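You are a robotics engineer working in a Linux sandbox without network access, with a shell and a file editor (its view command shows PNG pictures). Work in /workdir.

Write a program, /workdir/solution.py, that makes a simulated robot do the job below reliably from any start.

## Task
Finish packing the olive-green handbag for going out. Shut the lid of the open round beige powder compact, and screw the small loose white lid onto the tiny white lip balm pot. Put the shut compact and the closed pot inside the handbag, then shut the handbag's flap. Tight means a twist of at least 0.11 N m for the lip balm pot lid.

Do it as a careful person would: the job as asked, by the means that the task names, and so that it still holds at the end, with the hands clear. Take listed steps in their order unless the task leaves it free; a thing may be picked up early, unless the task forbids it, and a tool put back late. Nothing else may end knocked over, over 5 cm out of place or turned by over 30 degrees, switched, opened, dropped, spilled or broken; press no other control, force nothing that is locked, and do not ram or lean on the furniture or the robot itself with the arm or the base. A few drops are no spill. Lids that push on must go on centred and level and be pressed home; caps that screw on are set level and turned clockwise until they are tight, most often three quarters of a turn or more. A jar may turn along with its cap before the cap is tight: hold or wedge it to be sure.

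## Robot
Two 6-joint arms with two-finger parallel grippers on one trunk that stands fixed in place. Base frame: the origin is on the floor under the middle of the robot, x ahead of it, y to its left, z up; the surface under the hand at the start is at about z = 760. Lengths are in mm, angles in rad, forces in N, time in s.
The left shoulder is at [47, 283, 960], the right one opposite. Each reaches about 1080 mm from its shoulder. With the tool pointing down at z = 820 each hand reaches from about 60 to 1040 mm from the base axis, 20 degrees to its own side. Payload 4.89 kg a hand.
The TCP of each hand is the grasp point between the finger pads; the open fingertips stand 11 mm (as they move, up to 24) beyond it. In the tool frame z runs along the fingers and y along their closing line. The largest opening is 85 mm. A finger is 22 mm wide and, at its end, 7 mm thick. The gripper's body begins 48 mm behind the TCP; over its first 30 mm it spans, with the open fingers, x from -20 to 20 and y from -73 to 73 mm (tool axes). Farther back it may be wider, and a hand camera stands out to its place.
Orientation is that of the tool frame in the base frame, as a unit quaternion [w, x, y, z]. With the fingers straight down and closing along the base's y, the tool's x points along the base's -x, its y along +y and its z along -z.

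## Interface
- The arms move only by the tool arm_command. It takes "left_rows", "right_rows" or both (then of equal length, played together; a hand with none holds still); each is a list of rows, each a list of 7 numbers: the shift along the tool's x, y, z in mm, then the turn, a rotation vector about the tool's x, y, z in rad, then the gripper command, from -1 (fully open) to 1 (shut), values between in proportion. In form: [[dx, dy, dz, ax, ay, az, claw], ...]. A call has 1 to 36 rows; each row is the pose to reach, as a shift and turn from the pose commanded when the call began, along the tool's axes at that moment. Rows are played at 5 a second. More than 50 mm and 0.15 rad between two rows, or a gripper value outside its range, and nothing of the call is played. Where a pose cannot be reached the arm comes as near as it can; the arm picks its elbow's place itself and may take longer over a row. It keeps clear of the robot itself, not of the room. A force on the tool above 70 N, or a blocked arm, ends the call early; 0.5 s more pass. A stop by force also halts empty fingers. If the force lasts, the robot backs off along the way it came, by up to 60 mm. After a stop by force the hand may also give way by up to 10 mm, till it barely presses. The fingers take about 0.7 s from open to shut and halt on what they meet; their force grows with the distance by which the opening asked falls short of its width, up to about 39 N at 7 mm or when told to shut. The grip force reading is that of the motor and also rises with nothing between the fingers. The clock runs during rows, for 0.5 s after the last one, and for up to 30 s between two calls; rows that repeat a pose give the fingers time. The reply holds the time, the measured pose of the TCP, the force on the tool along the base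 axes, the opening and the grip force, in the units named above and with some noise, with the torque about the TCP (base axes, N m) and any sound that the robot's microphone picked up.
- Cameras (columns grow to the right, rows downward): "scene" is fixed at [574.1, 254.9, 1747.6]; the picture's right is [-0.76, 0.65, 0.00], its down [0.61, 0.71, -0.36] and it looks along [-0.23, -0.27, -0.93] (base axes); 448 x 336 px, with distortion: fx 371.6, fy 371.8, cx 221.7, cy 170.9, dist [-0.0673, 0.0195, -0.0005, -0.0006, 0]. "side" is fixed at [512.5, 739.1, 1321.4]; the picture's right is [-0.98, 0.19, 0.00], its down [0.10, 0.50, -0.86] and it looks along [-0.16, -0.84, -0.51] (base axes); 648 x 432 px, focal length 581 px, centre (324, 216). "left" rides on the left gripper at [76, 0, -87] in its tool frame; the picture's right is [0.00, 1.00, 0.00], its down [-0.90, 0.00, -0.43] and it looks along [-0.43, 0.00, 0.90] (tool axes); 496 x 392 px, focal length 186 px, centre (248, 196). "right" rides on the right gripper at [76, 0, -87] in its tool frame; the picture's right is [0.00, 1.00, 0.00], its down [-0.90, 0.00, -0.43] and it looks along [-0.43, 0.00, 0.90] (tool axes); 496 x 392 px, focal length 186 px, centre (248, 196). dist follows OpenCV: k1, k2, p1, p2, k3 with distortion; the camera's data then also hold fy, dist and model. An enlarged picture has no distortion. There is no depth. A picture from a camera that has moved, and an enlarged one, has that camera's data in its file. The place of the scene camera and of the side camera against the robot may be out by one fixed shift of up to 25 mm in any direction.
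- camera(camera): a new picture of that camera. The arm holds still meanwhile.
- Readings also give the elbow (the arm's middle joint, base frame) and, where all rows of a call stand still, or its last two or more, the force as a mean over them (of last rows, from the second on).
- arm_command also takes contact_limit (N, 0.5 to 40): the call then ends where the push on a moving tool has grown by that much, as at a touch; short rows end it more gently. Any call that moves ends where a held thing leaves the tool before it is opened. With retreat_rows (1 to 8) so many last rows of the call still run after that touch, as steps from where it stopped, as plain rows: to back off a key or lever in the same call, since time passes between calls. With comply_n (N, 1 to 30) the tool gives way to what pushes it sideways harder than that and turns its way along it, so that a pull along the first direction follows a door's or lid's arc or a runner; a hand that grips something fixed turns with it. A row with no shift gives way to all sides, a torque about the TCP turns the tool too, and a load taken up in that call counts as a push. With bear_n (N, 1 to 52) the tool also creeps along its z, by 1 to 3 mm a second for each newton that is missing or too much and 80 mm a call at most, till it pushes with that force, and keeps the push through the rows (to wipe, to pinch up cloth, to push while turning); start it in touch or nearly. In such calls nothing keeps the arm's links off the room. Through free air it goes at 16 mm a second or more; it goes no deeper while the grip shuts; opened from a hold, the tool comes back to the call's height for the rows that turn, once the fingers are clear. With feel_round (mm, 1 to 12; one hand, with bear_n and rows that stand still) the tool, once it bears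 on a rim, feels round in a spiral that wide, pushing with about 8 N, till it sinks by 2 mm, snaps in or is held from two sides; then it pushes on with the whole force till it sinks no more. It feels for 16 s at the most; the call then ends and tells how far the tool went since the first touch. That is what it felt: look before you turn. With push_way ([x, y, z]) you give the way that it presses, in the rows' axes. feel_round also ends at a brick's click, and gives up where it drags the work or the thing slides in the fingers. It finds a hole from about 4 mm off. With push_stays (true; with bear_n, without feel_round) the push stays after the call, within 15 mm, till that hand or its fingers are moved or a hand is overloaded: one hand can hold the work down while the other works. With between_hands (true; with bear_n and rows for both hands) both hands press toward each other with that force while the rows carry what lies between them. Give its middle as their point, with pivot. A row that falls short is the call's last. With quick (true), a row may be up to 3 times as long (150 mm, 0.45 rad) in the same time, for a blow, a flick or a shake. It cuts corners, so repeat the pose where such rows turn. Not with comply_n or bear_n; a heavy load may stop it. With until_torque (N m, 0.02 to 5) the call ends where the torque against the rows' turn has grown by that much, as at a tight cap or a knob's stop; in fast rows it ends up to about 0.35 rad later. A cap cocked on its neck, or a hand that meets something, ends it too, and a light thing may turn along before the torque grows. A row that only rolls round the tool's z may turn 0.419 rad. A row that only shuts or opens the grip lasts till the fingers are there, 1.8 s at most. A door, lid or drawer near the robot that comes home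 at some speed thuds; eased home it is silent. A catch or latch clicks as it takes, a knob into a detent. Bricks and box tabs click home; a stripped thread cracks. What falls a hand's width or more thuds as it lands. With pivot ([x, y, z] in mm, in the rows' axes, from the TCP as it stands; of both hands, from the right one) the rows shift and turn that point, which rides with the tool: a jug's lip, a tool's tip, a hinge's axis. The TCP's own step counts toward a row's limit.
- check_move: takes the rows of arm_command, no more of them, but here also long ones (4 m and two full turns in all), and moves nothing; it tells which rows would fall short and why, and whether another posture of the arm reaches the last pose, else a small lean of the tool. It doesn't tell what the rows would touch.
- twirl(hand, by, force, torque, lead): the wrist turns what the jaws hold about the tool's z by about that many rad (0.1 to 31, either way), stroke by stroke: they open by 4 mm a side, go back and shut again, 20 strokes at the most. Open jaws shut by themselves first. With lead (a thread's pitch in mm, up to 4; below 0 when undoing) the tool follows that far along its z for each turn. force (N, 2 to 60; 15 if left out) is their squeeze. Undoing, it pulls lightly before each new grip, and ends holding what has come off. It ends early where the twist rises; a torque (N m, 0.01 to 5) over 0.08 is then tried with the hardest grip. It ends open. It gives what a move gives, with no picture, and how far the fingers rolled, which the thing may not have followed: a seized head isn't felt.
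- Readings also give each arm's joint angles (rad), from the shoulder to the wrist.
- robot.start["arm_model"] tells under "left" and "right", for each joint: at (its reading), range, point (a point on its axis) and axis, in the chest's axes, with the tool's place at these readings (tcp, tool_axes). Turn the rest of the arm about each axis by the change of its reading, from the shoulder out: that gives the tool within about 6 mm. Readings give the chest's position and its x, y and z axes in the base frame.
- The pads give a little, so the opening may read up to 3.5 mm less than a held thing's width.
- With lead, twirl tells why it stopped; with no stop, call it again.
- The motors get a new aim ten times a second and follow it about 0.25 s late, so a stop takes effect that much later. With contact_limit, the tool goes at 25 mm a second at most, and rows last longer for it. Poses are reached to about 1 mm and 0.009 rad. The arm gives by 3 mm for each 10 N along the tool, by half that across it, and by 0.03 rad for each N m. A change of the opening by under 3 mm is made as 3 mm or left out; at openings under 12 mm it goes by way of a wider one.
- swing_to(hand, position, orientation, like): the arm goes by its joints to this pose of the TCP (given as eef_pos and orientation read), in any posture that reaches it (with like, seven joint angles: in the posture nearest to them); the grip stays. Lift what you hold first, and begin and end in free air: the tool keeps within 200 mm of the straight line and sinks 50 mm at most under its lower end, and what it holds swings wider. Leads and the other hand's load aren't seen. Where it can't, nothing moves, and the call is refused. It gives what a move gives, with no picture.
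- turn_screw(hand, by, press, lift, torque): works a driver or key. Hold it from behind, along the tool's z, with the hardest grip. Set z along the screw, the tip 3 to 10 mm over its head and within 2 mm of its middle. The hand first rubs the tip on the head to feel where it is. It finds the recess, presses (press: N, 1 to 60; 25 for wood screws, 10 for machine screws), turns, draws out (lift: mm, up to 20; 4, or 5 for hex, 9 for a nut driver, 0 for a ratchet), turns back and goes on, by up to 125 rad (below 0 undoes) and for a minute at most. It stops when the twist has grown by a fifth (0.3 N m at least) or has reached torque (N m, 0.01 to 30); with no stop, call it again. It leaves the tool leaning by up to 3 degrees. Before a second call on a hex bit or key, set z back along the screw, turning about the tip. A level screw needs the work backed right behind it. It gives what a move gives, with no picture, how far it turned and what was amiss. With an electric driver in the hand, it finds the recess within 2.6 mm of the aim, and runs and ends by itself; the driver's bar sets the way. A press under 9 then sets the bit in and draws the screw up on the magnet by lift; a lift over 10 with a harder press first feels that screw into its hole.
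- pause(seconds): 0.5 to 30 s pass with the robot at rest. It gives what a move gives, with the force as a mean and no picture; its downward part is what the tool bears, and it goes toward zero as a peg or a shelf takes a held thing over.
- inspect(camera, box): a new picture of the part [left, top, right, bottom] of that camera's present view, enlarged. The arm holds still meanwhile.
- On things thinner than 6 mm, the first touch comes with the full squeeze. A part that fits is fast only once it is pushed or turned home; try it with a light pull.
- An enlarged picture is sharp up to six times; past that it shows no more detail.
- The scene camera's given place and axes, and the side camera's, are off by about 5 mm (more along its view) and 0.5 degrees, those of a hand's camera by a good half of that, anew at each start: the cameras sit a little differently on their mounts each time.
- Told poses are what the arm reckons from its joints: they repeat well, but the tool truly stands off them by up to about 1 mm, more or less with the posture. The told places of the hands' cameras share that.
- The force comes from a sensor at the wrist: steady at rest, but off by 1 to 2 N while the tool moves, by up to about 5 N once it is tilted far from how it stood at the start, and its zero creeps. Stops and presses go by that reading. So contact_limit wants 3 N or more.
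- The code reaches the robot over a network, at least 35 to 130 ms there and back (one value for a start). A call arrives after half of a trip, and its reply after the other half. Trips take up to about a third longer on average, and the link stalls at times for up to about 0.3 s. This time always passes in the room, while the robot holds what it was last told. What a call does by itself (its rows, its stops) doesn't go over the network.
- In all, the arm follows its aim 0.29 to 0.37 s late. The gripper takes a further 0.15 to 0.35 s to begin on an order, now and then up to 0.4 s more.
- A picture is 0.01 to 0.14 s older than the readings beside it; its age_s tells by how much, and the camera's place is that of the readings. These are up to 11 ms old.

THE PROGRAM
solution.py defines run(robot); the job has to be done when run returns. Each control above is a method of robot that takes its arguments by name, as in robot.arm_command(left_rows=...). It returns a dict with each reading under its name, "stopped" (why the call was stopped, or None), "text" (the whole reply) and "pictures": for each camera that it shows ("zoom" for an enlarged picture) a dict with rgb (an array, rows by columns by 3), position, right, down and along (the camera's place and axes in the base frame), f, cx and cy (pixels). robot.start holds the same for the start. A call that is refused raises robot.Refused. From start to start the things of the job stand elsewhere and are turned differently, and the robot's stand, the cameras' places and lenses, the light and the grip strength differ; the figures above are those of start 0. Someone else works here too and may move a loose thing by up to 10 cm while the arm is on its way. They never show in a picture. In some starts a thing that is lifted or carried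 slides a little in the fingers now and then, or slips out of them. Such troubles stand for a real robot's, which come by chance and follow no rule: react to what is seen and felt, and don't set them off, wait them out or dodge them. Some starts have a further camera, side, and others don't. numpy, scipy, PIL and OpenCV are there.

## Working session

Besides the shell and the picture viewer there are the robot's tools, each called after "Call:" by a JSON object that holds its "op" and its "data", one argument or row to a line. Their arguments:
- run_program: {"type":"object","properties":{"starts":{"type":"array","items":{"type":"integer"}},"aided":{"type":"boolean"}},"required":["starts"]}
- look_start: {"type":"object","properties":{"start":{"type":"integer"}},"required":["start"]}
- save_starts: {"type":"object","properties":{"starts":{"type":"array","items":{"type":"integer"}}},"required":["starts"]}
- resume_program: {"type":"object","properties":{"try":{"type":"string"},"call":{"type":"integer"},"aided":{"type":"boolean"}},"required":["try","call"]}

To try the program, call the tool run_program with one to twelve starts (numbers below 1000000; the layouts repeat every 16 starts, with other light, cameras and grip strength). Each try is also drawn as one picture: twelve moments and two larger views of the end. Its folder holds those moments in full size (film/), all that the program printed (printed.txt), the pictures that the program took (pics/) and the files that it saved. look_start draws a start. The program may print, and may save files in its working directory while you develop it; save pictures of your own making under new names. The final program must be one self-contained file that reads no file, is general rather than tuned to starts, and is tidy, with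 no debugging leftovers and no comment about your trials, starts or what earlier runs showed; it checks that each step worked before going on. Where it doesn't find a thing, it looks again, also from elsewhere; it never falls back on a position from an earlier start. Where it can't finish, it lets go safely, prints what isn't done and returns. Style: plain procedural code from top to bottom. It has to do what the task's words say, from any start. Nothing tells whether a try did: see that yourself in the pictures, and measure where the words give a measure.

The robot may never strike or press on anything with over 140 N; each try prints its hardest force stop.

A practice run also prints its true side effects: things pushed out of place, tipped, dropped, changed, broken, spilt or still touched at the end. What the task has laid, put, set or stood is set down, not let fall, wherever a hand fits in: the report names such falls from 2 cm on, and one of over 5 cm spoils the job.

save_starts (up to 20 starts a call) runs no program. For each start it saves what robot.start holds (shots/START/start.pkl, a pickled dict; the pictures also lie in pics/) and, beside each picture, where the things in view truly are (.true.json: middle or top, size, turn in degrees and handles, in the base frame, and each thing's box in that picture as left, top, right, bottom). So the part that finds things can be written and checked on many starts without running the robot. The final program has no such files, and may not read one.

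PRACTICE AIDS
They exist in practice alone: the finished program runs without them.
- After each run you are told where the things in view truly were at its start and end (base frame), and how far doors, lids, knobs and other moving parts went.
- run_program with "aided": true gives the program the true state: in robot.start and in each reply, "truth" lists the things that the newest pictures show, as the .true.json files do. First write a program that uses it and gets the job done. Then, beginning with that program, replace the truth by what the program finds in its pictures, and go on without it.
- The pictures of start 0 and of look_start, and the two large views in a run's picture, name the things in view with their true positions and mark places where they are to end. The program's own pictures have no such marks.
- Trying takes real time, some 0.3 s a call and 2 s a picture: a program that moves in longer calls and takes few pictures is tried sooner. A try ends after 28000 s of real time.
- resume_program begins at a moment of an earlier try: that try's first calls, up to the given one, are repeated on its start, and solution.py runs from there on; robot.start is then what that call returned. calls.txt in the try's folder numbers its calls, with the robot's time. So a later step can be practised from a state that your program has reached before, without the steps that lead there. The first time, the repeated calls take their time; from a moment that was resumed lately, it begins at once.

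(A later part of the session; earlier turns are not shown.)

```bash
cd /workdir/dev; cat p2.py p3.py
```

```text
# ---------------------------------------------------------------- model of the robot and the room

def tip(opening):
    """How far the fingertips stand beyond the TCP."""
    return float(np.interp(opening, [27, 40, 55, 68, 85], [24, 23, 20.5, 17, 11]))


def beads(a, b, radius):
    count = int(np.linalg.norm(np.subtract(b, a)) / max(6, radius)) + 2
    return np.c_[np.linspace(a, b, count), np.full(count, radius)]


def hand_balls(opening):
    """The gripper with its camera as balls (x, y, z, radius) in the tool frame."""
    z, y = tip(opening), opening / 2
    knuckle = (9, np.interp(opening, [0, 27, 85], [55, 60, 64]), np.interp(opening, [0, 85], [-64, -89]))
    quarter = np.vstack([beads((7.5, y + 3.5, z - 3.5), (7.5, y + 3.5, z - 37), 3.5),
                         beads((4.5, y + 8.5, z - 11), (4.5, y + 8.5, z - 40), 4.5),
                         beads((7, y + 8, z - 44), (7, y + 26, z - 50), 7), beads((9, y + 26, z - 50), knuckle, 7),
                         beads((12.5, y + 8, z - 44), (12.5, 13, -78), 7),
                         beads((10, 5, -58), (10, 20, -58), 10), beads((10, 20, -58), (10, 32, -88), 10)])
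    corners = [(64, -95), (87, -86), (95, -104), (75, -114)]
    half = np.vstack([quarter, quarter * [-1, 1, 1, 1],
                      *(beads((a[0], 12, a[1]), (b[0], 12, b[1]), 1.5) for a, b in zip(corners, corners[1:] + corners)),
                      *(beads((x, 2, z), (x, 12, z), 1.5) for x, z in corners + [(-53.5, -85.5)]),
                      beads((-53.5, 14, -85.5), (-53.5, 14, -120), 1.5), beads((-53.5, 14, -85.5), (-22, 14, -85.5), 1.5)])
    collars = [np.c_[arc(48 - r, z, 0, np.pi, 32)[:, 0], np.full(32, r)] for z, r in ((-105, 4), (-116, 10), (-132, 10))]
    return np.vstack([half, half * [1, -1, 1, 1], *collars, beads((37, 0, -122), (69, 0, -107), 5.5),
                      beads((0, 0, -140), (0, 0, -160), 37.5), beads((0, 0, -175), (0, 0, -260), 41)])


def posture(hand, poses):
    """For each pose: how far the elbow is bent (0 if out of reach), the wrist's roll, and points along the links."""
    side = SIDE[hand]
    tcp, axes = map(np.array, zip(*poses))
    shoulder, x, z = np.array([60, -420 * side, 960]), axes[:, :, 0], axes[:, :, 2]
    wrist = tcp - 242 * z
    dx, dy, _ = (wrist - shoulder).T
    swing = np.arctan2(dy, dx) - np.arcsin(np.clip(side * 134 / np.hypot(dx, dy), -1, 1))
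    ahead = np.c_[np.cos(swing), np.sin(swing), 0 * swing]
    inward = side * np.cross(UP, ahead)
    link = np.cross(z, side * inward)
    link /= np.linalg.norm(link, axis=1, keepdims=True)
    joint = wrist - 100 * link
    out, up = ((joint - shoulder) * ahead).sum(1), joint[:, 2] - shoulder[2]
    bend = np.arccos(np.clip((out ** 2 + up ** 2 - 425 ** 2 - 392 ** 2) / (2 * 425 * 392), -1, 1))
    lean = (np.arctan2(out, up) - np.arctan2(392 * np.sin(bend), 425 + 392 * np.cos(bend)))[:, None]
    elbow = shoulder + 425 * (np.sin(lean) * ahead + np.cos(lean) * UP)
    roll = np.arctan2((np.cross(x, link) * z).sum(1), -(link * x).sum(1))
    links = [np.linspace(a, b, count, axis=1) for a, b, count in (
        (wrist, joint - 22 * link, 7), (joint, joint - 149 * inward, 8),
        (joint - 127 * inward, elbow + 7 * inward, 16), (elbow + 150 * inward, shoulder + 150 * inward, 12))]
    return np.where((bend < 2.8) & (abs(roll) < 3.0), bend, 0), roll, np.concatenate(links, 1)


def upright(hand, position, roll):
    """The pose with the tool straight down and the wrist at this roll; at 0 the camera is towards the robot."""
    position = np.array(position, float)
    return position, DOWN @ Rot.from_euler("z", roll - posture(hand, [(position, DOWN)])[1][0]).as_matrix()


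def between(hand, a, b, step=45, turn=0.13):
    """Poses from a (left out) straight to b, rolling the way that the wrist's range allows."""
    axis = np.cross(a[1][:, 2], b[1][:, 2])
    swing = axis / (np.linalg.norm(axis) + 1e-12) * np.arctan2(np.linalg.norm(axis), a[1][:, 2] @ b[1][:, 2])
    rest = (Rot.from_rotvec(swing).as_matrix() @ a[1]).T @ b[1]
    twist = np.arctan2(rest[1, 0], rest[0, 0])
    twist += 2 * np.pi * np.round((np.diff(posture(hand, [a, b])[1])[0] - twist) / (2 * np.pi))
    count = int(max(np.linalg.norm(b[0] - a[0]) / step, np.hypot(np.linalg.norm(swing), twist) / turn)) + 1
    return [(a[0] + (b[0] - a[0]) * t, Rot.from_rotvec(swing * t).as_matrix() @ a[1] @ Rot.from_euler("z", twist * t).as_matrix())
            for t in np.arange(1, count + 1) / count]


def beyond(a, b):
    """Signed distance from a solid, given the signed distances from its bounds in two directions."""
    return np.hypot(np.maximum(a, 0), np.maximum(b, 0)) + np.minimum(np.maximum(a, b), 0)


def from_box(x, y, half_x, half_y, corner):
    return beyond(abs(x) - half_x + corner, abs(y) - half_y + corner) - corner


def distance(name, place, points):
    """Signed distance of the points from a thing."""
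    dx, dy, z = np.moveaxis(points - place[:3], -1, 0)
    x, y = dx * np.cos(place[3]) + dy * np.sin(place[3]), dy * np.cos(place[3]) - dx * np.sin(place[3])
    if name == "bag":
        body = beyond(abs(from_box(x, y, 115.2, 45.2, 28)) - 2.3, z - 140)
    else:
        body = beyond(np.hypot(x, y) - SIZE[name][0], z - SIZE[name][1])
    if name not in ("bag", "open compact"):
        return body
    hinge = BAG_HINGE if name == "bag" else COMPACT_HINGE
    along = (z - hinge[1]) * np.sin(place[4]) - (y - hinge[0]) * np.cos(place[4])
    out = (y - hinge[0]) * np.sin(place[4]) + (z - hinge[1]) * np.cos(place[4])
    if name == "open compact":
        return np.minimum(body, beyond(np.hypot(x, along - 33.5) - 35, abs(out - 4.5) - 4.5))
    top = beyond(from_box(x, along - 51, 117.5, 53, 0), abs(out) - 3.5)
    front = beyond(np.maximum(from_box(x, out, 117.5, 94, 30), out), abs(along - 101) - 4)
    handle = beyond(np.maximum(from_box(x, out, 62, 54, 45), -out), abs(along - 50) - 7)
    return np.min([body, top, front, handle], 0)


def gaps(hand, poses, opening, touching=None, load=None):
    """The least room round the arm, hand and load at each pose; far below 0 where it is out of reach."""
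    balls = hand_balls(opening)
    if load:
        radius, height = SIZE[load.name]
        rims = np.vstack([arc(radius, z, 0, np.pi, 16)[:, 0] for z in (0, height)])
        balls = np.vstack([balls, np.c_[load.foot + rims @ load.axes, np.zeros(len(rims))]])
    bend, _, links = posture(hand, poses)
    wrist = np.concatenate([links[:, :15], [tcp + [[52, 0, -100], [0, 0, -140]] @ axes.T for tcp, axes in poses]], 1)[:, :, None]
    least = np.min([links[:, :, 2].min(1) - TABLE - 110,
                    np.linalg.norm(wrist - links[:, None, -12:], axis=3).min((1, 2)) - 128,
                    np.linalg.norm(wrist - state.resting_links[OTHER[hand]], axis=3).min((1, 2), initial=999) - 122], 0)
    points = np.concatenate([[tcp + balls[:, :3] @ axes.T for tcp, axes in poses], links], 1)
    radii = np.r_[balls[:, 3], np.full(links.shape[1] - 12, 44), np.linspace(55, 68, 12)]
    for name, place in state.things.items():
        if name != touching and place is not None:
            near = slice(None) if name == "bag" else points[:, :, 2].min(0) < TABLE + 150
            least = np.minimum(least, (distance(name, place, points[:, near]) - radii[near]).min(1, initial=99))
    return np.where(bend > 0.3, least, -99)


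def choose_rests():
    """For each arm the waiting pose farthest out of the way that it gets to without brushing the bag."""
    for hand, side in SIDE.items():
        poses = [upright(hand, (x, -side * y, TABLE + z), 0) for x, y, z in RESTS]
        clear = (gaps(hand, poses[1:], 85) > 20) & (state.things["bag"] is not None)
        state.rest[hand] = tcp, axes = poses[np.cumprod(clear).sum()]
        state.resting_links[hand] = np.vstack([posture(hand, [(tcp, axes)])[2][0], tcp + 40 * UP, tcp + 140 * UP])


def bare_table(points, air_counts=True):
    """How far each point is from the nearest spot not seen to be bare table or the air before it, the job's things aside."""
    bare = state.bare.copy()
    if air_counts:
        bare[:np.argmax(bare.sum(1) > 100) + 5] = 1
    for name, place in state.things.items():
        if name in SIZE and place is not None:
            cv2.circle(bare, ((place[:2] - GRID[0, 0, :2]) / CELL).astype(int)[::-1].tolist(), int(SIZE[name][0] + 7) // CELL, 1, -1)
    room = CELL * cv2.distanceTransform(bare, cv2.DIST_L2, 3)
    return sample(room, ((points[..., :2] - GRID[0, 0, :2]) / CELL)[..., ::-1])[..., 0]


def risk(hand, poses, opening, touching=None, load=None):
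    """A cost for coming close to things, reaching low over clutter or stretching; infinite if it can't be done."""
    least = gaps(hand, poses, opening, touching, load).min() - 4 * state.bumps
    if least < 4:
        return np.inf
    balls = hand_balls(opening)
    tcp, axes = min(poses, key=lambda pose: pose[0][2])
    points = tcp + balls[:, :3] @ axes.T
    depth = np.maximum(TABLE + 35 + balls[:, 3] - points[:, 2], 0)
    clutter = (depth * np.maximum(balls[:, 3] + 4 - bare_table(points), 0)).sum()
    return 1.5 * max(20 - least, 0) ** 2 + 0.5 * clutter + 1000 * max(0.8 - posture(hand, poses)[0].min(), 0)


def cheapest(options, extra):
    """Of (cost, option) pairs, the option with the least cost + extra(*option); None if all are infinite."""
    best, least = None, np.inf
    for cost, option in sorted(options, key=lambda pair: pair[0]):
        if cost >= least:
            break
        cost += extra(*option)
        if cost < least:
            best, least = option, cost
    return best


def reluctance(hand):
    """The cost of changing hands, and of working with a hand whose camera is dazzled."""
    return 300 * (hand != state.packer) + 3000 * state.dazzled[hand]


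def attitudes(hands, point, tilts, rolls=np.linspace(-2.8, 2.8, 29), roll_wanted=None):
    """(cost, (hand, tool axes)) for ways to hold the tool at a point; after setbacks, other ways get a chance."""
    for hand in hands:
        now = wrist_roll(hand) if roll_wanted is None else roll_wanted
        for roll in rolls:
            axes = upright(hand, point, roll)[1]
            for tilt in tilts:
                cost = reluctance(hand) + 30 * abs(roll - now) + 10 * abs(tilt) + RNG.uniform(0, 100 * state.setbacks)
                yield cost, (hand, axes @ Rot.from_euler("y", tilt, degrees=True).as_matrix())


def hidden(eye, name, place):
    """The share of a thing's rim that the other things hide from this eye."""
    rays = np.linspace(arc(*SIZE[name], 0, np.pi, 10)[:, 0] + place[:3], eye, 70)
    blocked = [distance(other, at, rays).min(0) < 3 for other, at in state.things.items() if other != name and at is not None]
    return np.any(blocked, 0).mean()


# ---------------------------------------------------------------- moving

def reading(hand, what):
    return state.reply[f"{hand}_{what}"]


def pose(hand):
    w, x, y, z = reading(hand, "orientation")
    return np.array(reading(hand, "eef_pos"), float), Rot.from_quat([x, y, z, w]).as_matrix()


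def wrist_roll(hand):
    return posture(hand, [pose(hand)])[1][0]


def shifted(at, shift):
    return at[0] + shift, at[1]


def play(hand, poses, opening=None, **options):
    """Move through the poses and settle. Returns why the move stopped early, if it did."""
    if opening is not None:
        state.claw[hand] = 1 - 2 * opening / 85
    for first in range(0, len(poses), 34):
        tcp, axes = pose(hand)
        rows = [np.r_[(p - tcp) @ axes, Rot.from_matrix(axes.T @ r).as_rotvec(), state.claw[hand]].tolist()
                for p, r in poses[first:first + 34]]
        state.reply = state.robot.arm_command(**{f"{hand}_rows": rows + rows[-1:] * 2}, **options)
        held = state.held
        if held and held.hand == hand and reading(hand, "opening") < 2 * SIZE[held.name][0] - 8:
            state.held, state.things[held.name], state.last_seen[held.name] = None, None, pose(hand)[0]
            raise Setback(f"the {held.name} slipped out of the fingers")
        if state.reply["stopped"]:
            return state.reply["stopped"]
    return None


def slide(hand, goal, step=25, opening=None, **options):
    return play(hand, between(hand, pose(hand), goal, step), opening, **options)


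def set_fingers(hand, opening):
    play(hand, [pose(hand)] * 3, opening)


def in_workspace(point):
    return np.all((point > WORKSPACE[0]) & (point < WORKSPACE[1]))


def travel(hand, goal):
    """Go to a pose by a short way of three straight legs that keeps clear of the things."""
    start, opening = pose(hand), reading(hand, "opening")
    load = state.held if state.held and state.held.hand == hand else None
    least = min(6, gaps(hand, [start, goal], opening, load=load).min() - 2)

    def length(a, b):
        return np.linalg.norm(a[0] - b[0])

    def closeness(a, b):
        room = gaps(hand, between(hand, a, b, 20), opening, load=load)
        return np.inf if room.min() < least else (np.maximum(25 - room, 0) ** 2).sum()

    def exits(end):
        corners = [shifted(end, shift) for shift in DETOURS if not shift[:2].any() or in_workspace(end[0] + shift)]
        return [(1.1 * length(end, corner) + closeness(end, corner), corner) for corner in corners]

    routes = [(first + length(a, b) + last, (a, b)) for (first, a), (last, b) in itertools.product(exits(start), exits(goal))]
    corners = cheapest(routes, closeness)
    if corners is None:
        raise Setback(f"no clear way for the {hand} hand")
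    legs = [between(hand, a, b) for a, b in zip([start, *corners], [*corners, goal])]
    stopped = play(hand, [at for leg in legs for at in leg + leg[-1:] * (len(leg) > 1)])
    if stopped or length(pose(hand), goal) > 8:
        raise Setback(f"the {hand} hand did not get where it was sent ({stopped})")


def park(hand):
    if np.linalg.norm(pose(hand)[0] - state.rest[hand][0]) > 20:
        travel(hand, state.rest[hand])


def reach(hand, goal, opening=None):
    """Travel with one hand, the other one out of its way; the fingers narrow before it or widen after it."""
    park(OTHER[hand])
    if opening is not None and opening < reading(hand, "opening") - 2:
        set_fingers(hand, opening)
    travel(hand, goal)
    if opening is not None and opening > reading(hand, "opening") + 2:
        set_fingers(hand, opening)


# ---------------------------------------------------------------- looking

def as_view(picture, eye, axes):
    return {"rgb": picture["rgb"], "f": picture["f"], "centre": np.array([picture["cx"], picture["cy"]]) - 0.5, "eye": eye, "axes": axes}


def hand_view(hand, picture):
    (tcp, axes), (mount, mount_axes) = pose(hand), state.mount[hand]
    return as_view(picture, tcp + axes @ mount, axes @ mount_axes)


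def enlarged(hand, box):
    return state.robot.inspect(camera=hand, box=[int(edge) for edge in box])["pictures"]["zoom"]


def picture_of(hand, foot, radius, height=0):
    """An enlarged picture of the upright cylinder over foot."""
    whole = hand_view(hand, state.robot.start["pictures"][hand])
    frame = np.array(whole["rgb"].shape[1::-1])
    rims = np.vstack([arc(radius, z, 0, np.pi, 12)[:, 0] for z in (0, height)])
    pixels = np.clip(project(whole, rims + foot[:3]), 0, frame)
    size = frame * max(1 / 6, *np.ptp(pixels, axis=0) / frame)
    corner = np.clip((pixels.min(0) + pixels.max(0) - size) / 2, 0, frame - size)
    return hand_view(hand, enlarged(hand, [*corner, *corner + size]))


def calibrate(hand):
    """Find how the camera sits on this hand and how it shows the table. Returns its rough fit of the bag."""
    state.mount[hand] = MOUNT, MOUNT_AXES
    for _ in range(3):
        boxes = [118, 220, 206, 290], [290, 220, 378, 290]
        score, error = fit_mount([as_view(enlarged(hand, box), MOUNT, MOUNT_AXES) for box in boxes])
        if score > 0.65:
            state.mount[hand] = MOUNT + error[:3], Rot.from_rotvec(error[3:]).as_matrix() @ MOUNT_AXES
            break
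        slide(hand, shifted(pose(hand), np.array([-40, 0, 0])), opening=85)
    view = picture_of(hand, pose(hand)[0] * [1, 1, 0] + TABLE * UP, 900)
    pixels = project(view, GRID[75:275:3, 75:-75:3]).reshape(-1, 2)
    light = sample(view["rgb"], pixels).max(1)
    state.table_tint[hand] = np.median(sample(tints(view), pixels)[light >= np.median(light[light > 0])], 0)
    state.dazzled[hand] = np.mean(light[light > 0] > 251) > 0.4
    return fit_bag(view, state.table_tint[hand])


def note_bare_table(hand, view, middle, radius):
    """Mark the cells round middle that show the table's own tint and no sharp contrast."""
    pixels = project(view, GRID)
    grey = log_colours(view).mean(2)
    calm = sample((cv2.morphologyEx(grey, cv2.MORPH_GRADIENT, np.ones((3, 3))) < 0.14).astype(np.uint8), pixels)[..., 0] > 0
    calm &= np.linalg.norm(GRID - middle[:3], axis=2) < radius
    tint, light = sample(tints(view), pixels), sample(grey, pixels)[..., 0]
    alike = calm & (np.linalg.norm(tint - state.table_tint[hand], axis=2) < 0.04)
    if alike.sum() > 500:
        bare = calm & (np.linalg.norm(tint - np.median(tint[alike], 0), axis=2) < 0.045) & (light > np.median(light[alike]) - 0.7)
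        state.bare |= cv2.morphologyEx(cv2.medianBlur(bare.astype(np.uint8), 3), cv2.MORPH_OPEN, np.ones((7, 7)))


def recognise(hand, view, name, middle, radius):
    """The best fits of a thing near middle whose colour is right, as (score, place)."""
    colours = log_colours(view)

    def colour(points):
        return np.median(sample(colours, project(view, points.reshape(-1, 3))), 0)

    found = []
    for score, place in candidates(view, name, middle, radius, 4):
        face = np.vstack([arc(SIZE[name][0] * share, SIZE[name][1], 0, np.pi) for share in (0.4, 0.75)])
        red, yellow = -np.diff(colour(face + place[:3])) - state.table_tint[hand]
        if (0.02 < red < 0.25 and 0.1 < yellow < 0.4) if "compact" in name else (red < 0.03 and yellow < 0.13):
            found.append((score, place))
    if name == "closed pot" and name in state.last_seen:
        for score, place in candidates(view, "tipped pot", middle, radius, 4):
            body, lid = (colour(placed(arc(13.5, z, -np.pi / 2, 0.8), [place], (0, 13.5))) for z in (-5, 7))
            if abs(lid - body)[2] > 0.2:
                found.append((0.9 * score, place))
    return sorted(found, key=lambda f: -f[0])


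def may_be_ajar(name):
    return name == "open compact" and name in state.last_seen


def look_closely(hand, name, guess, least):
    """The thing's place if it shows near the guess with at least that match, else None."""
    radius, height = (58, 75) if name == "open compact" else (SIZE[name][0] + 18, SIZE[name][1])
    view = picture_of(hand, guess, radius, height)
    note_bare_table(hand, view, guess, radius + 20)
    if may_be_ajar(name):
        score, place = fit_ajar_compact(view, guess)
        if score > max(0.48, fit(view, name, place, [1, 1, 0, 0, 0])[0] + 0.15):
            return place
    score, place = (recognise(hand, view, name, guess, 12) + [(0, None)])[0]
    if score < least:
        return None
    if name != "open compact":
        return place
    score, place = fit_compact_lid(view, place)
    if score > 0.35:
        return place
    unmoved = guess[4] and np.linalg.norm(place[:2] - guess[:2]) < 3
    return np.r_[place[:3], guess[3:]] if unmoved else None


def go_and_look(points, eye):
    """Bring a camera as near as it can get over eye, with these points well in its view. Returns its hand."""
    options = []
    for hand, yaw, short in itertools.product(SIDE, np.arange(12) * np.pi / 6, (0, 0.25, 0.5)):
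        axes = Rot.from_euler("z", yaw).as_matrix() @ DOWN
        wanted = np.array([*eye[:2], TABLE + 440]) - MOUNT[0] * axes[:, 0]
        tcp = np.clip(wanted + short * (WORKSPACE.mean(0) - wanted) * [1, 1, 0], *WORKSPACE)
        aside, below, ahead = ((np.array(points) - tcp - axes @ MOUNT) @ axes @ MOUNT_AXES).T
        askew = 1500 * np.maximum(abs(below / ahead + 0.33) - 0.25, 0) + 200 * abs(aside / ahead)
        roll = posture(hand, [pose(hand), (tcp, axes)])[1]
        way = 60 * abs(roll[1] - roll[0]) + 0.5 * np.linalg.norm(tcp - pose(hand)[0]) + 3000 * state.dazzled[hand]
        options.append((3 * np.linalg.norm(tcp - wanted) + askew.max() + way + RNG.uniform(0, 100 * state.setbacks), (hand, (tcp, axes))))
    choice = cheapest(options, lambda hand, at: risk(hand, [at], 85))
    if choice is None:
        raise Setback("no hand can get a view")
    reach(*choice)
    return choice[0]


def find_bag():
    """Fit the bag, first roughly in a whole picture and then finely, from more and more places."""
    bag = state.things["bag"]
    for x, y in (500, 170), (400, 350), (550, -100), (650, 300), (350, 100):
        middle = np.array([x, y, TABLE]) if bag is None else bag[:3] + 100 * UP
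        hand = go_and_look([middle], middle - [40, 0, 0])
        score, bag = fit_bag(picture_of(hand, middle, 900), state.table_tint[hand])
        if score < 0.25:
            bag = None
            continue
        score, bag = fit(picture_of(hand, placed([0, 30, 160], [bag])[0], 180), "bag", bag, [3, 3, 0, 0.03, 0], (4, 2, 1, 0))
        if score > 0.45:
            state.things["bag"] = bag
            choose_rests()
            return hand
    raise Setback("the bag is not to be seen")


def search(spots, eye):
    """From over eye, look for the missing things round these spots; what isn't ringed by bare table must match better."""
    middles = [np.array([*spot[:2], TABLE]) for spot in spots]
    hand, finds = go_and_look(middles, eye), []
    for middle in middles:
        view = picture_of(hand, middle, 170)
        note_bare_table(hand, view, middle, 260)
        for name in missing():
            for shape in [name] + ["shut compact"] * may_be_ajar(name):
                finds += [(score, name, place) for score, place in recognise(hand, view, shape, middle, 155)[:2]]
    for score, name, place in sorted(finds, key=lambda find: -find[0] / SURE[find[1]]):
        taken = any(at is not None and distance(other, at, place[:3] + 5 * UP) < 8 for other, at in state.things.items())
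        ring = bare_table(place[:3] + arc(SIZE[name][0] + 13, 0, 0, np.pi)[:, 0], air_counts=False)
        least = SURE[name] + 0.2 * (np.mean(ring > 0) < 0.35)
        if score > 0.7 * least and state.things[name] is None and place[0] > STAND_FRONT and not taken:
            state.things[name] = look_closely(hand, name, place, least)


def lies_in_bag(name):
    floor = state.things["bag"][:3] + BAG_FLOOR * UP
    hand = go_and_look([floor], floor)
    for score, place in recognise(hand, picture_of(hand, floor, 115, 30), name, floor, 100):
        x, y, _ = Rot.from_euler("z", -state.things["bag"][3]).apply(place[:3] - floor)
        if score > SURE[name] and abs(x) < 102 and abs(y) < 32:
            return True
    return False


def missing():
    return [name for name, place in state.things.items() if place is None]


def survey():
    """Find the bag and the missing things: in it, where they were last, all over the table, and round the bag."""
    find_bag()
    for name in missing():
        if name in ("shut compact", "closed pot") and lies_in_bag(name):
            del state.things[name]
    views = [([state.last_seen[name]], state.last_seen[name]) for name in missing() if name in state.last_seen]
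    views.append((itertools.product((380, 590), (-30, -240, -450)), (440, -200)))
    for angle in 0, 0.9, -0.9, 1.8, -1.8, 2.7, -2.7:
        spots = placed(np.outer([140, 320], [np.sin(angle), np.cos(angle), 0]), [state.things["bag"]])[0]
        views.append((spots, spots[1]))
    views += [(itertools.product((380, 590, 800), (y - 105, y + 105)), (550, y)) for y in (-380, 0, 380)]
    while missing() and views:
        search(*views.pop(0))
    if missing():
        raise Setback("not to be seen: " + ", ".join(missing()))
```

```bash
cd /workdir/dev; cat p4.py; cat mk.sh; cat hook2.py; cat lg.sh
```

```text
# ---------------------------------------------------------------- picking up and setting down

def lost(name, why):
    """A setback after which this thing has to be looked for."""
    state.last_seen[name], state.things[name] = state.things[name], None
    return Setback(why)


def look_again(hand, name):
    """Check from close by that a thing is still where it was. Returns how far off it is."""
    before = state.things[name]
    place = look_closely(hand, name, before, 0.75 * SURE[name])
    if place is not None:
        state.things[name] = place
    elif not state.dazzled[hand]:
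        raise lost(name, f"the {name} is not where it was")
    return state.things[name][:3] - before[:3]


def grip_pose(name, axes):
    """The pose that takes a thing at the very ends of the pads, their lowest corner at GRIP_HEIGHT."""
    end = axes @ [-np.clip(14 * axes[2, 0], -8, 8), 0, tip(2 * SIZE[name][0])]
    end[2] = tip(2 * SIZE[name][0]) * axes[2, 2] - 9.5 * abs(axes[2, 0])
    return state.things[name][:3] + GRIP_HEIGHT[name] * UP - end, axes


def backed_off(at, length=60):
    return shifted(at, 10 * UP - length * at[1][:, 2])


def is_tipped(name, place):
    return name == "closed pot" and place[4] > 1


def plan_pick(name, hands, tilts, roll_wanted=None):
    place = state.things[name]

    def extra(hand, axes):
        grip = grip_pose(name, axes)
        hover = backed_off(grip)
        misses_ends = is_tipped(name, place) and abs(axes[:2, 0] @ [np.cos(place[3]), np.sin(place[3])]) < 0.99 * abs(axes[2, 2])
        if misses_ends or hidden(hover[0] + axes @ MOUNT, name, place) > 0.25:
            return np.inf
        poses, opening = [grip] + between(hand, grip, hover, 20), OPENING[name]
        return risk(hand, poses, opening, name) if gaps(hand, poses, opening).min() > 4 else np.inf

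    return cheapest(attitudes(hands, place[:3], tilts, roll_wanted=roll_wanted), extra)


def pick(name, hand, axes):
    reach(hand, backed_off(grip_pose(name, axes)), OPENING[name])
    look_again(hand, name)
    grip = grip_pose(name, axes)
    way = between(hand, pose(hand), backed_off(grip, 25), 20) + between(hand, backed_off(grip, 25), grip, 10)
    if play(hand, way, contact_limit=8):
        slide(hand, backed_off(grip))
        look_again(hand, name)
        state.bumps += 1
        raise Setback(f"the hand met something on the way to the {name}")
    slide(hand, grip)
    set_fingers(hand, 0)
    if abs(reading(hand, "opening") - 2 * SIZE[name][0] + 1) > 3.5:
        set_fingers(hand, OPENING[name])
        slide(hand, backed_off(grip))
        raise lost(name, f"the fingers did not get the {name}")
    (tcp, axes), place = pose(hand), state.things.pop(name)
    state.held = SimpleNamespace(name=name, hand=hand, place=place, foot=(place[:3] - tcp) @ axes, axes=axes)
    play(hand, [shifted(grip, 10 * UP)] + between(hand, shifted(grip, 10 * UP), backed_off(grip), 20))


def look_at_load():
    """See where the held thing now sits in the fingers; its height counts as kept unless another fits clearly better."""
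    held = state.held
    tcp, axes = pose(held.hand)
    view = picture_of(held.hand, tcp + axes @ held.foot, SIZE[held.name][0] + 12, SIZE[held.name][1])
    view["eye"], view["axes"] = (held.axes @ part for part in state.mount[held.hand])
    shape = "tipped pot" if is_tipped(held.name, held.place) else held.name
    guess = [*held.axes @ held.foot, *held.place[3:]]
    kept, place = fit(view, shape, guess, [0.8, 0.8, 0, 0, 0], (4, 2, 1, 0))
    slid, elsewhere = fit(view, shape, guess, [3.5, 3.5, 3.5, 0, 0], (8, 4, 2, 1, 0))
    if max(kept, slid) > 0.3:
        held.foot = (elsewhere if slid > kept + 0.1 else place)[:3] @ held.axes


def let_go(hand, opening):
    state.held = None
    set_fingers(hand, opening)


def room_to_turn(hand, point, touching=None):
    """The risk of rolling the upright hand all the way round, low over this point."""
    poses = [upright(hand, point[:3] + height * UP, roll) for roll in np.linspace(-2.85, 2.85, 13) for height in (35, 70, 110)]
    return risk(hand, poses, 45, touching)


def set_down():
    """Stand the held thing on the nearest roomy spot of bare table."""
    held = state.held
    hand, name = held.hand, held.name
    spots = GRID[60:270:10, 100:-100:10].reshape(-1, 3)
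    room = bare_table(spots, air_counts=False)
    for other, place in state.things.items():
        if place is not None:
            room = np.minimum(room, np.min([distance(other, place, spots + z * UP) for z in (5, 70, 190)], 0) - 60 * (other == "bag"))
    lack = np.maximum(SIZE[name][0] + 55 - room, 0)

    def extra(spot, turn):
        axes = Rot.from_euler("z", turn).as_matrix() @ held.axes
        at = spot - axes @ held.foot, axes
        cost = risk(hand, [at, backed_off(at)], OPENING[name], load=held)
        return cost + room_to_turn(state.packer, spot) if cost < np.inf else cost

    options = [(np.linalg.norm(spot - held.place[:3]) + 15 * short + 100 * abs(turn), (spot, turn))
               for spot, short in zip(spots, lack) if short < 30 for turn in (0, 0.8, -0.8)]
    choice = cheapest(options, extra)
    spot, turn = choice or (held.place[:3], 0)
    axes = Rot.from_euler("z", turn).as_matrix() @ held.axes
    at = spot - axes @ held.foot, axes
    reach(hand, shifted(at, 60 * UP))
    slide(hand, shifted(at, 16 * UP))
    slide(hand, shifted(at, -3 * UP), 2, contact_limit=4)
    let_go(hand, OPENING[name])
    state.things[name] = np.r_[spot, held.place[3] + turn, held.place[4]]
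    slide(hand, backed_off(pose(hand)))
    look_again(hand, name)


def move_to_room(name):
    """Take a thing from a cramped or distant place to one where the packing hand can work on it."""
    choice = plan_pick(name, SIDE, TILTS)
    if choice is None:
        raise Setback(f"no hand gets at the {name}")
    pick(name, *choice)
    set_down()


def with_room(name, plan):
    """The result of plan(), after moving the thing to a roomier place if there is none as it stands."""
    choice = plan()
    if choice is None:
        move_to_room(name)
        choice = plan()
    if choice is None:
        raise Setback(f"there is no room to work on the {name}")
    return choice


# ---------------------------------------------------------------- the steps of the job

def folding(place, hinge, point, outward, last, axes):
    """Poses in which the shut fingertips come down behind a point of a hinged part and fold it to the last angle."""
    poses = []
    for angle in np.linspace(place[4] + 0.3, last, 15):
        on, off = placed([point, np.add(point, outward)], [[*place[:4], angle]], hinge)[0]
        towards = (on - off) @ axes
        poses.append((on - axes @ [*np.clip(4 * towards[:2], -1, 1) * [11, 7], tip(0)], axes))
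    return [backed_off(poses[0], 40), backed_off(poses[0], 15)] + poses


def compact_stroke(axes):
    """A lid that is nearly shut is pressed in its middle, since it hardly shows where its hinge is."""
    place = state.things["open compact"]
    return folding(place, COMPACT_HINGE, [0, -55 if place[4] > 0.4 else -34, 9], UP, 0.14, axes)


def shut_compact():
    if "open compact" not in state.things:
        return

    def extra(hand, axes):
        poses, place = compact_stroke(axes), state.things["open compact"]
        sees_inside = axes[:2, 0] @ [np.sin(place[3]), -np.cos(place[3])] > 0.4
        if not sees_inside or gaps(hand, poses[:3], 0).min() < 4 or hidden(poses[0][0] + axes @ MOUNT, "open compact", place) > 0.25:
            return np.inf
        return risk(hand, poses[::2] + [backed_off(poses[-1])], 0, "open compact")

    hand, axes = with_room("open compact", lambda: cheapest(attitudes(SIDE, state.things["open compact"][:3], [0]), extra))
    reach(hand, compact_stroke(axes)[0], 0)
    look_again(hand, "open compact")
    poses = compact_stroke(axes)
    room = min(gaps(hand, poses[:3], 0).min(), gaps(hand, poses, 0, "open compact").min())
    if room < 1 or play(hand, poses[:3] + poses[2:]):
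        raise lost("open compact", "the compact's lid could not be folded over")
    for force in 10, 24:
        play(hand, [pose(hand)] * 6, bear_n=force)
        height = pose(hand)[0][2] - tip(0) - TABLE
        if height < SIZE["shut compact"][1] + 1.2:
            break
    slide(hand, backed_off(pose(hand)), opening=85)
    if abs(height - SIZE["shut compact"][1]) > 2:
        raise lost("open compact", "the compact did not shut")
    state.things["shut compact"] = state.things.pop("open compact")
    look_again(hand, "shut compact")


def turning(hand, angle, per_row, axis=np.zeros(3)):
    """Poses that wait for the push to build up and then turn about a point of the tool, clockwise if the angle is positive."""
    tcp, axes = pose(hand)
    angles = np.r_[np.zeros(6), np.linspace(0, angle, int(abs(angle) / per_row) + 1)]
    turns = [axes @ Rot.from_euler("z", a).as_matrix() for a in angles]
    return [(tcp + (axes - turn) @ axis, turn) for turn in turns]


def hand_to_turn(name):
    place = state.things[name]
    if bare_table(place[None])[0] < 30:
        return None
    return cheapest([(reluctance(hand), (hand,)) for hand in SIDE], lambda hand: room_to_turn(hand, place, name))


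def screw_lid_on():
    if "lid" not in state.things:
        return
    hand, = with_room("pot", lambda: hand_to_turn("pot"))
    pick("lid", *with_room("lid", lambda: plan_pick("lid", [hand], [0], -2.8)))
    reach(hand, upright(hand, state.things["pot"][:3] + 105 * UP, -2.85))
    look_again(hand, "pot")
    look_at_load()
    pot, lid, axes = state.things["pot"], state.held, pose(hand)[1]
    seated = pot[:3] + 17.5 * UP - axes @ lid.foot, axes
    slide(hand, shifted(seated, 8 * UP), 10)
    play(hand, [pose(hand)] * 8, bear_n=10)
    if pose(hand)[0][2] > seated[0][2] + 1.5:
        play(hand, [pose(hand)] * 3, bear_n=10, feel_round=3)
    if abs(pose(hand)[0][2] - seated[0][2]) > 2.5:
        slide(hand, shifted(seated, 60 * UP))
        raise lost("pot", "the lid did not settle on the pot's neck")
    height = pose(hand)[0][2]
    play(hand, turning(hand, 5.5, 0.2, lid.foot), bear_n=10, until_torque=0.25)
    if pose(hand)[0][2] > height - 1.2:
        play(hand, turning(hand, -2.85 - wrist_roll(hand), 0.2, lid.foot), bear_n=10)
        slide(hand, shifted(pose(hand), 60 * UP))
        raise lost("pot", "the lid's thread did not take")
    let_go(hand, OPENING["lid"])
    slide(hand, shifted(pose(hand), 55 * UP))
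    state.things["closed pot"] = state.things.pop("pot")
    look_again(hand, "closed pot")


def tighten_lid():
    """Wedge the pot against the table with the fingertips on its lid, and turn till the wrist feels the twist."""
    hand, = with_room("closed pot", lambda: hand_to_turn("closed pot"))
    top = state.things["closed pot"][:3] + (SIZE["closed pot"][1] + tip(9)) * UP
    roll = min(wrist_roll(hand), 0.5)
    reach(hand, upright(hand, top + 45 * UP, roll), 9)
    top += look_again(hand, "closed pot")
    slide(hand, upright(hand, top + 10 * UP, roll))
    slide(hand, upright(hand, top + 3 * UP, roll))
    play(hand, [pose(hand)] * 4, bear_n=10)
    if abs(pose(hand)[0][2] - top[2]) > 3:
        raise lost("closed pot", "the fingertips did not meet the lid")
    play(hand, turning(hand, 0.8, 0.03), bear_n=44, until_torque=0.25)
    tight = play(hand, turning(hand, 0.8, 0.03), bear_n=48, until_torque=0.16)
    height = pose(hand)[0][2]
    slide(hand, shifted(pose(hand), 55 * UP))
    if not tight or abs(height - top[2]) > 1.8:
        raise lost("closed pot", "the lid did not come tight")
    look_again(hand, "closed pot")


def plan_packing(load, end):
    """How deep a hand gets a load into one end of the bag: (merit, hand, end, pose above, pose inside)."""
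    bag, hand = state.things["bag"], load.hand
    to_base = Rot.from_euler("z", bag[3]).as_matrix()
    radius = SIZE[load.name][0]

    def poses(choice, shares):
        x, y, z, lean_x, lean_y, yaw, slant_x, slant_y = choice
        axes = to_base @ Rot.from_rotvec([lean_x, lean_y, yaw]).as_matrix() @ [[0, -1, 0], [-1, 0, 0], [0, 0, -1]]
        foot = np.array([x, y, BAG_FLOOR + abs(z) + radius * np.hypot(lean_x, lean_y)])
        rise = np.array([slant_x, slant_y, 170 - foot[2]])
        return [(bag[:3] + to_base @ (foot + share * rise) - axes @ load.foot, axes) for share in shares]

    def merit(choices, _):
        shares = (0, 0.2, 0.45, 0.7, 1)
        ways = [at for choice in choices for at in poses(choice, shares)]
        room = gaps(hand, ways, 2 * radius + 8, load=load).reshape(len(choices), -1) - [0, 0, 0, 0, 5]
        stretch = np.maximum(0.7 - posture(hand, ways[4::5])[0], 0)
        drop = abs(choices[:, 2]) + radius * np.hypot(choices[:, 3], choices[:, 4])
        return (-drop - 12 * np.maximum(3 - room, 0).sum(1) - 0.3 * np.maximum(8 - room, 0).sum(1)
                - np.maximum(30 - end * choices[:, 0], 0) - 30 * stretch)

    value, choice = climb(merit, [35 * end, 0, 15, 0.08, 0, 0, 0, -10], [8, 4, 12, 0.08, 0.12, 0.08, 15, 10], [0] * 7, 80)
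    return value, hand, end, *poses(choice, (1, 0))


def as_load(name, hand):
    """A thing as it would hang in the upright hand."""
    foot = (tip(2 * SIZE[name][0]) + GRIP_HEIGHT[name]) * UP
    return SimpleNamespace(name=name, hand=hand, foot=foot, axes=DOWN)


def choose_packer():
    plans = [plan_packing(as_load("shut compact", hand), end) for hand in SIDE for end in (1, -1)]
    _, state.packer, state.roomier_end, _, _ = max(plans, key=lambda plan: plan[0] - 10 * state.dazzled[plan[1]])


def pack(name, end):
    if name not in state.things:
        return
    hand = state.packer
    _, _, _, above, _ = plan_packing(as_load(name, hand), end)
    pick(name, *with_room(name, lambda: plan_pick(name, [hand], [0], posture(hand, [above])[1][0])))
    reach(hand, above)
    look_at_load()
    bag = state.things["bag"]
    score, place = fit(picture_of(hand, bag[:3] + 140 * UP, 140), "bag front", bag, [1.5, 1.5, 0, 0.015, 0])
    if score < 0.3:
        raise Setback("the bag is not where it was")
    state.things["bag"] = place
    value, _, _, above, inside = plan_packing(state.held, end)
    if value < -60:
        raise Setback("the hand does not fit into the bag")
    travel(hand, above)
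    try:
        slide(hand, inside, 6, contact_limit=4)
        tcp, axes = pose(hand)
        if (tcp + axes @ state.held.foot)[2] > TABLE + BAG_FLOOR + 40:
            raise Setback(f"the {name} met something on its way into the bag")
        let_go(hand, 2 * SIZE[name][0] + 7)
    finally:
        slide(hand, above, 15)


def pack_compact():
    pack("shut compact", state.roomier_end)


def pack_pot():
    pack("closed pot", -state.roomier_end)


def flap_stroke(axes):
    """The flap is pushed near its free edge till it is past upright and sinks by itself."""
    return folding(state.things["bag"], BAG_HINGE, [0, -101, -66], [0, -1, 0], np.radians(65), axes)


def flap_feels_shut(hand, axes):
    """Press on the flap's top beside the handle, which sends the catch home, and feel how high it lies."""
    top = placed([85, -25, BAG_HINGE[1] + 3 + tip(0)], [state.things["bag"]])[0], axes
    slide(hand, shifted(top, 200 * UP))
    touched = slide(hand, shifted(top, -12 * UP), 4, contact_limit=5)
    height = pose(hand)[0][2]
    slide(hand, shifted(top, 200 * UP))
    return touched and abs(height - top[0][2]) < 6


def shut_flap():
    def extra(hand, axes):
        poses = flap_stroke(axes)
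        return risk(hand, poses[:3], 0) + risk(hand, poses[4::4], 0, "bag")

    choice = cheapest(attitudes(SIDE, flap_stroke(DOWN)[0][0], range(-20, 21, 10)), extra)
    if choice is None:
        raise Setback("no hand gets behind the flap")
    hand, axes = choice
    poses = flap_stroke(axes)
    reach(hand, poses[0], 0)
    play(hand, poses + poses[-1:] * 4, contact_limit=6)
    clicked = "click" in str(state.reply.get("heard"))
    slide(hand, shifted(pose(hand), 120 * UP))
    if not (clicked or flap_feels_shut(hand, axes)):
        raise Setback("the flap did not shut")
    state.things["bag"][4] = 0


def come_clear():
    """Get both hands up and empty, standing down whatever is still held."""
    if state.held:
        set_down()
    for hand in SIDE:
        if pose(hand)[0][2] < TABLE + 80:
            slide(hand, backed_off(pose(hand)))


def carry_out(step):
    """Do a step, looking round anew after each setback. True if it got done."""
    state.bumps = 0
    for state.setbacks in range(8):
        try:
            if state.setbacks or missing():
                come_clear()
                survey()
            step()
            return True
        except (Setback, state.robot.Refused) as trouble:
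            print(f"Setback: {trouble}")
    return False


def run(robot):
    state.robot, state.reply, state.held, state.packer = robot, robot.start, None, None
    state.claw, state.mount, state.table_tint, state.dazzled, state.last_seen = dict.fromkeys(SIDE, -1.0), {}, {}, {}, {}
    state.things = dict.fromkeys(["bag", "open compact", "pot", "lid"])
    state.bare = np.zeros(GRID.shape[:2], np.uint8)
    state.rest, state.resting_links = {}, dict.fromkeys(SIDE, np.zeros((0, 3)))
    score, bag = max((calibrate(hand) for hand in SIDE), key=lambda f: f[0])
    state.things["bag"] = bag if score > 0.3 else None
    choose_rests()
    steps = [(choose_packer, "finding the things"), (shut_compact, "shutting the compact"),
             (screw_lid_on, "screwing the lid on"), (tighten_lid, "tightening the lid"),
             (pack_compact, "packing the compact"), (pack_pot, "packing the pot"), (shut_flap, "shutting the flap")]
    while steps and carry_out(steps[0][0]):
        steps.pop(0)
    try:
        come_clear()
        for hand in SIDE:
            park(hand)
    except (Setback, robot.Refused) as trouble:
        print(f"Setback: {trouble}")
    print("Not done: " + ", ".join(words for _, words in steps) if steps else "The handbag is packed and shut.")
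#!/bin/bash
cd /workdir/dev; cat p1.py p2.py p3.py p4.py > sol.py
if [ "$1" = final ]; then cp sol.py ../solution.py; else cat sol.py dbg.py > ../solution.py; fi
python3 -c "import sys; sys.path.insert(0,'/workdir'); import solution"; wc -l sol.py
_sc = shut_compact
def shut_compact():
    n = 'open compact'; p = state.things.get(n)
    if not state.setbacks:
        a = np.radians([68, 9, 30, 48, 17][int(p[3] * 1000) % 5])
        h = 'right'; ax = min((upright(h, p[:3], r)[1] for r in np.linspace(-2.7, 2.7, 30)), key=lambda x: x[:2, 0] @ [-np.sin(p[3]), np.cos(p[3])])
        P = folding(p, COMPACT_HINGE, [0, -55, 9], UP, a, ax)
        reach(h, P[0], 0); play(h, P[:3] + P[2:]); slide(h, backed_off(pose(h)))
        raise lost(n, 'test ajar %d' % np.degrees(a))
    _sc()
def screw_lid_on(): pass
tighten_lid = pack_compact = pack_pot = screw_lid_on
# lg.sh run 'sed range'
sed -n "$2" /workdir/runs/$1/log.txt | sed -E "s/ +/ /g; s/\[ /[/g; s/ 760\. 0\. 0\. ?//g; s/stopped in row ([0-9]+) \([a-z ]+\): the (.{14}).*/STOP\1 \2/; s/[{}']//g; s/contact_limit/cl/; s/until_torque/ut/" | grep -v look_closely | cut -c1-170
```

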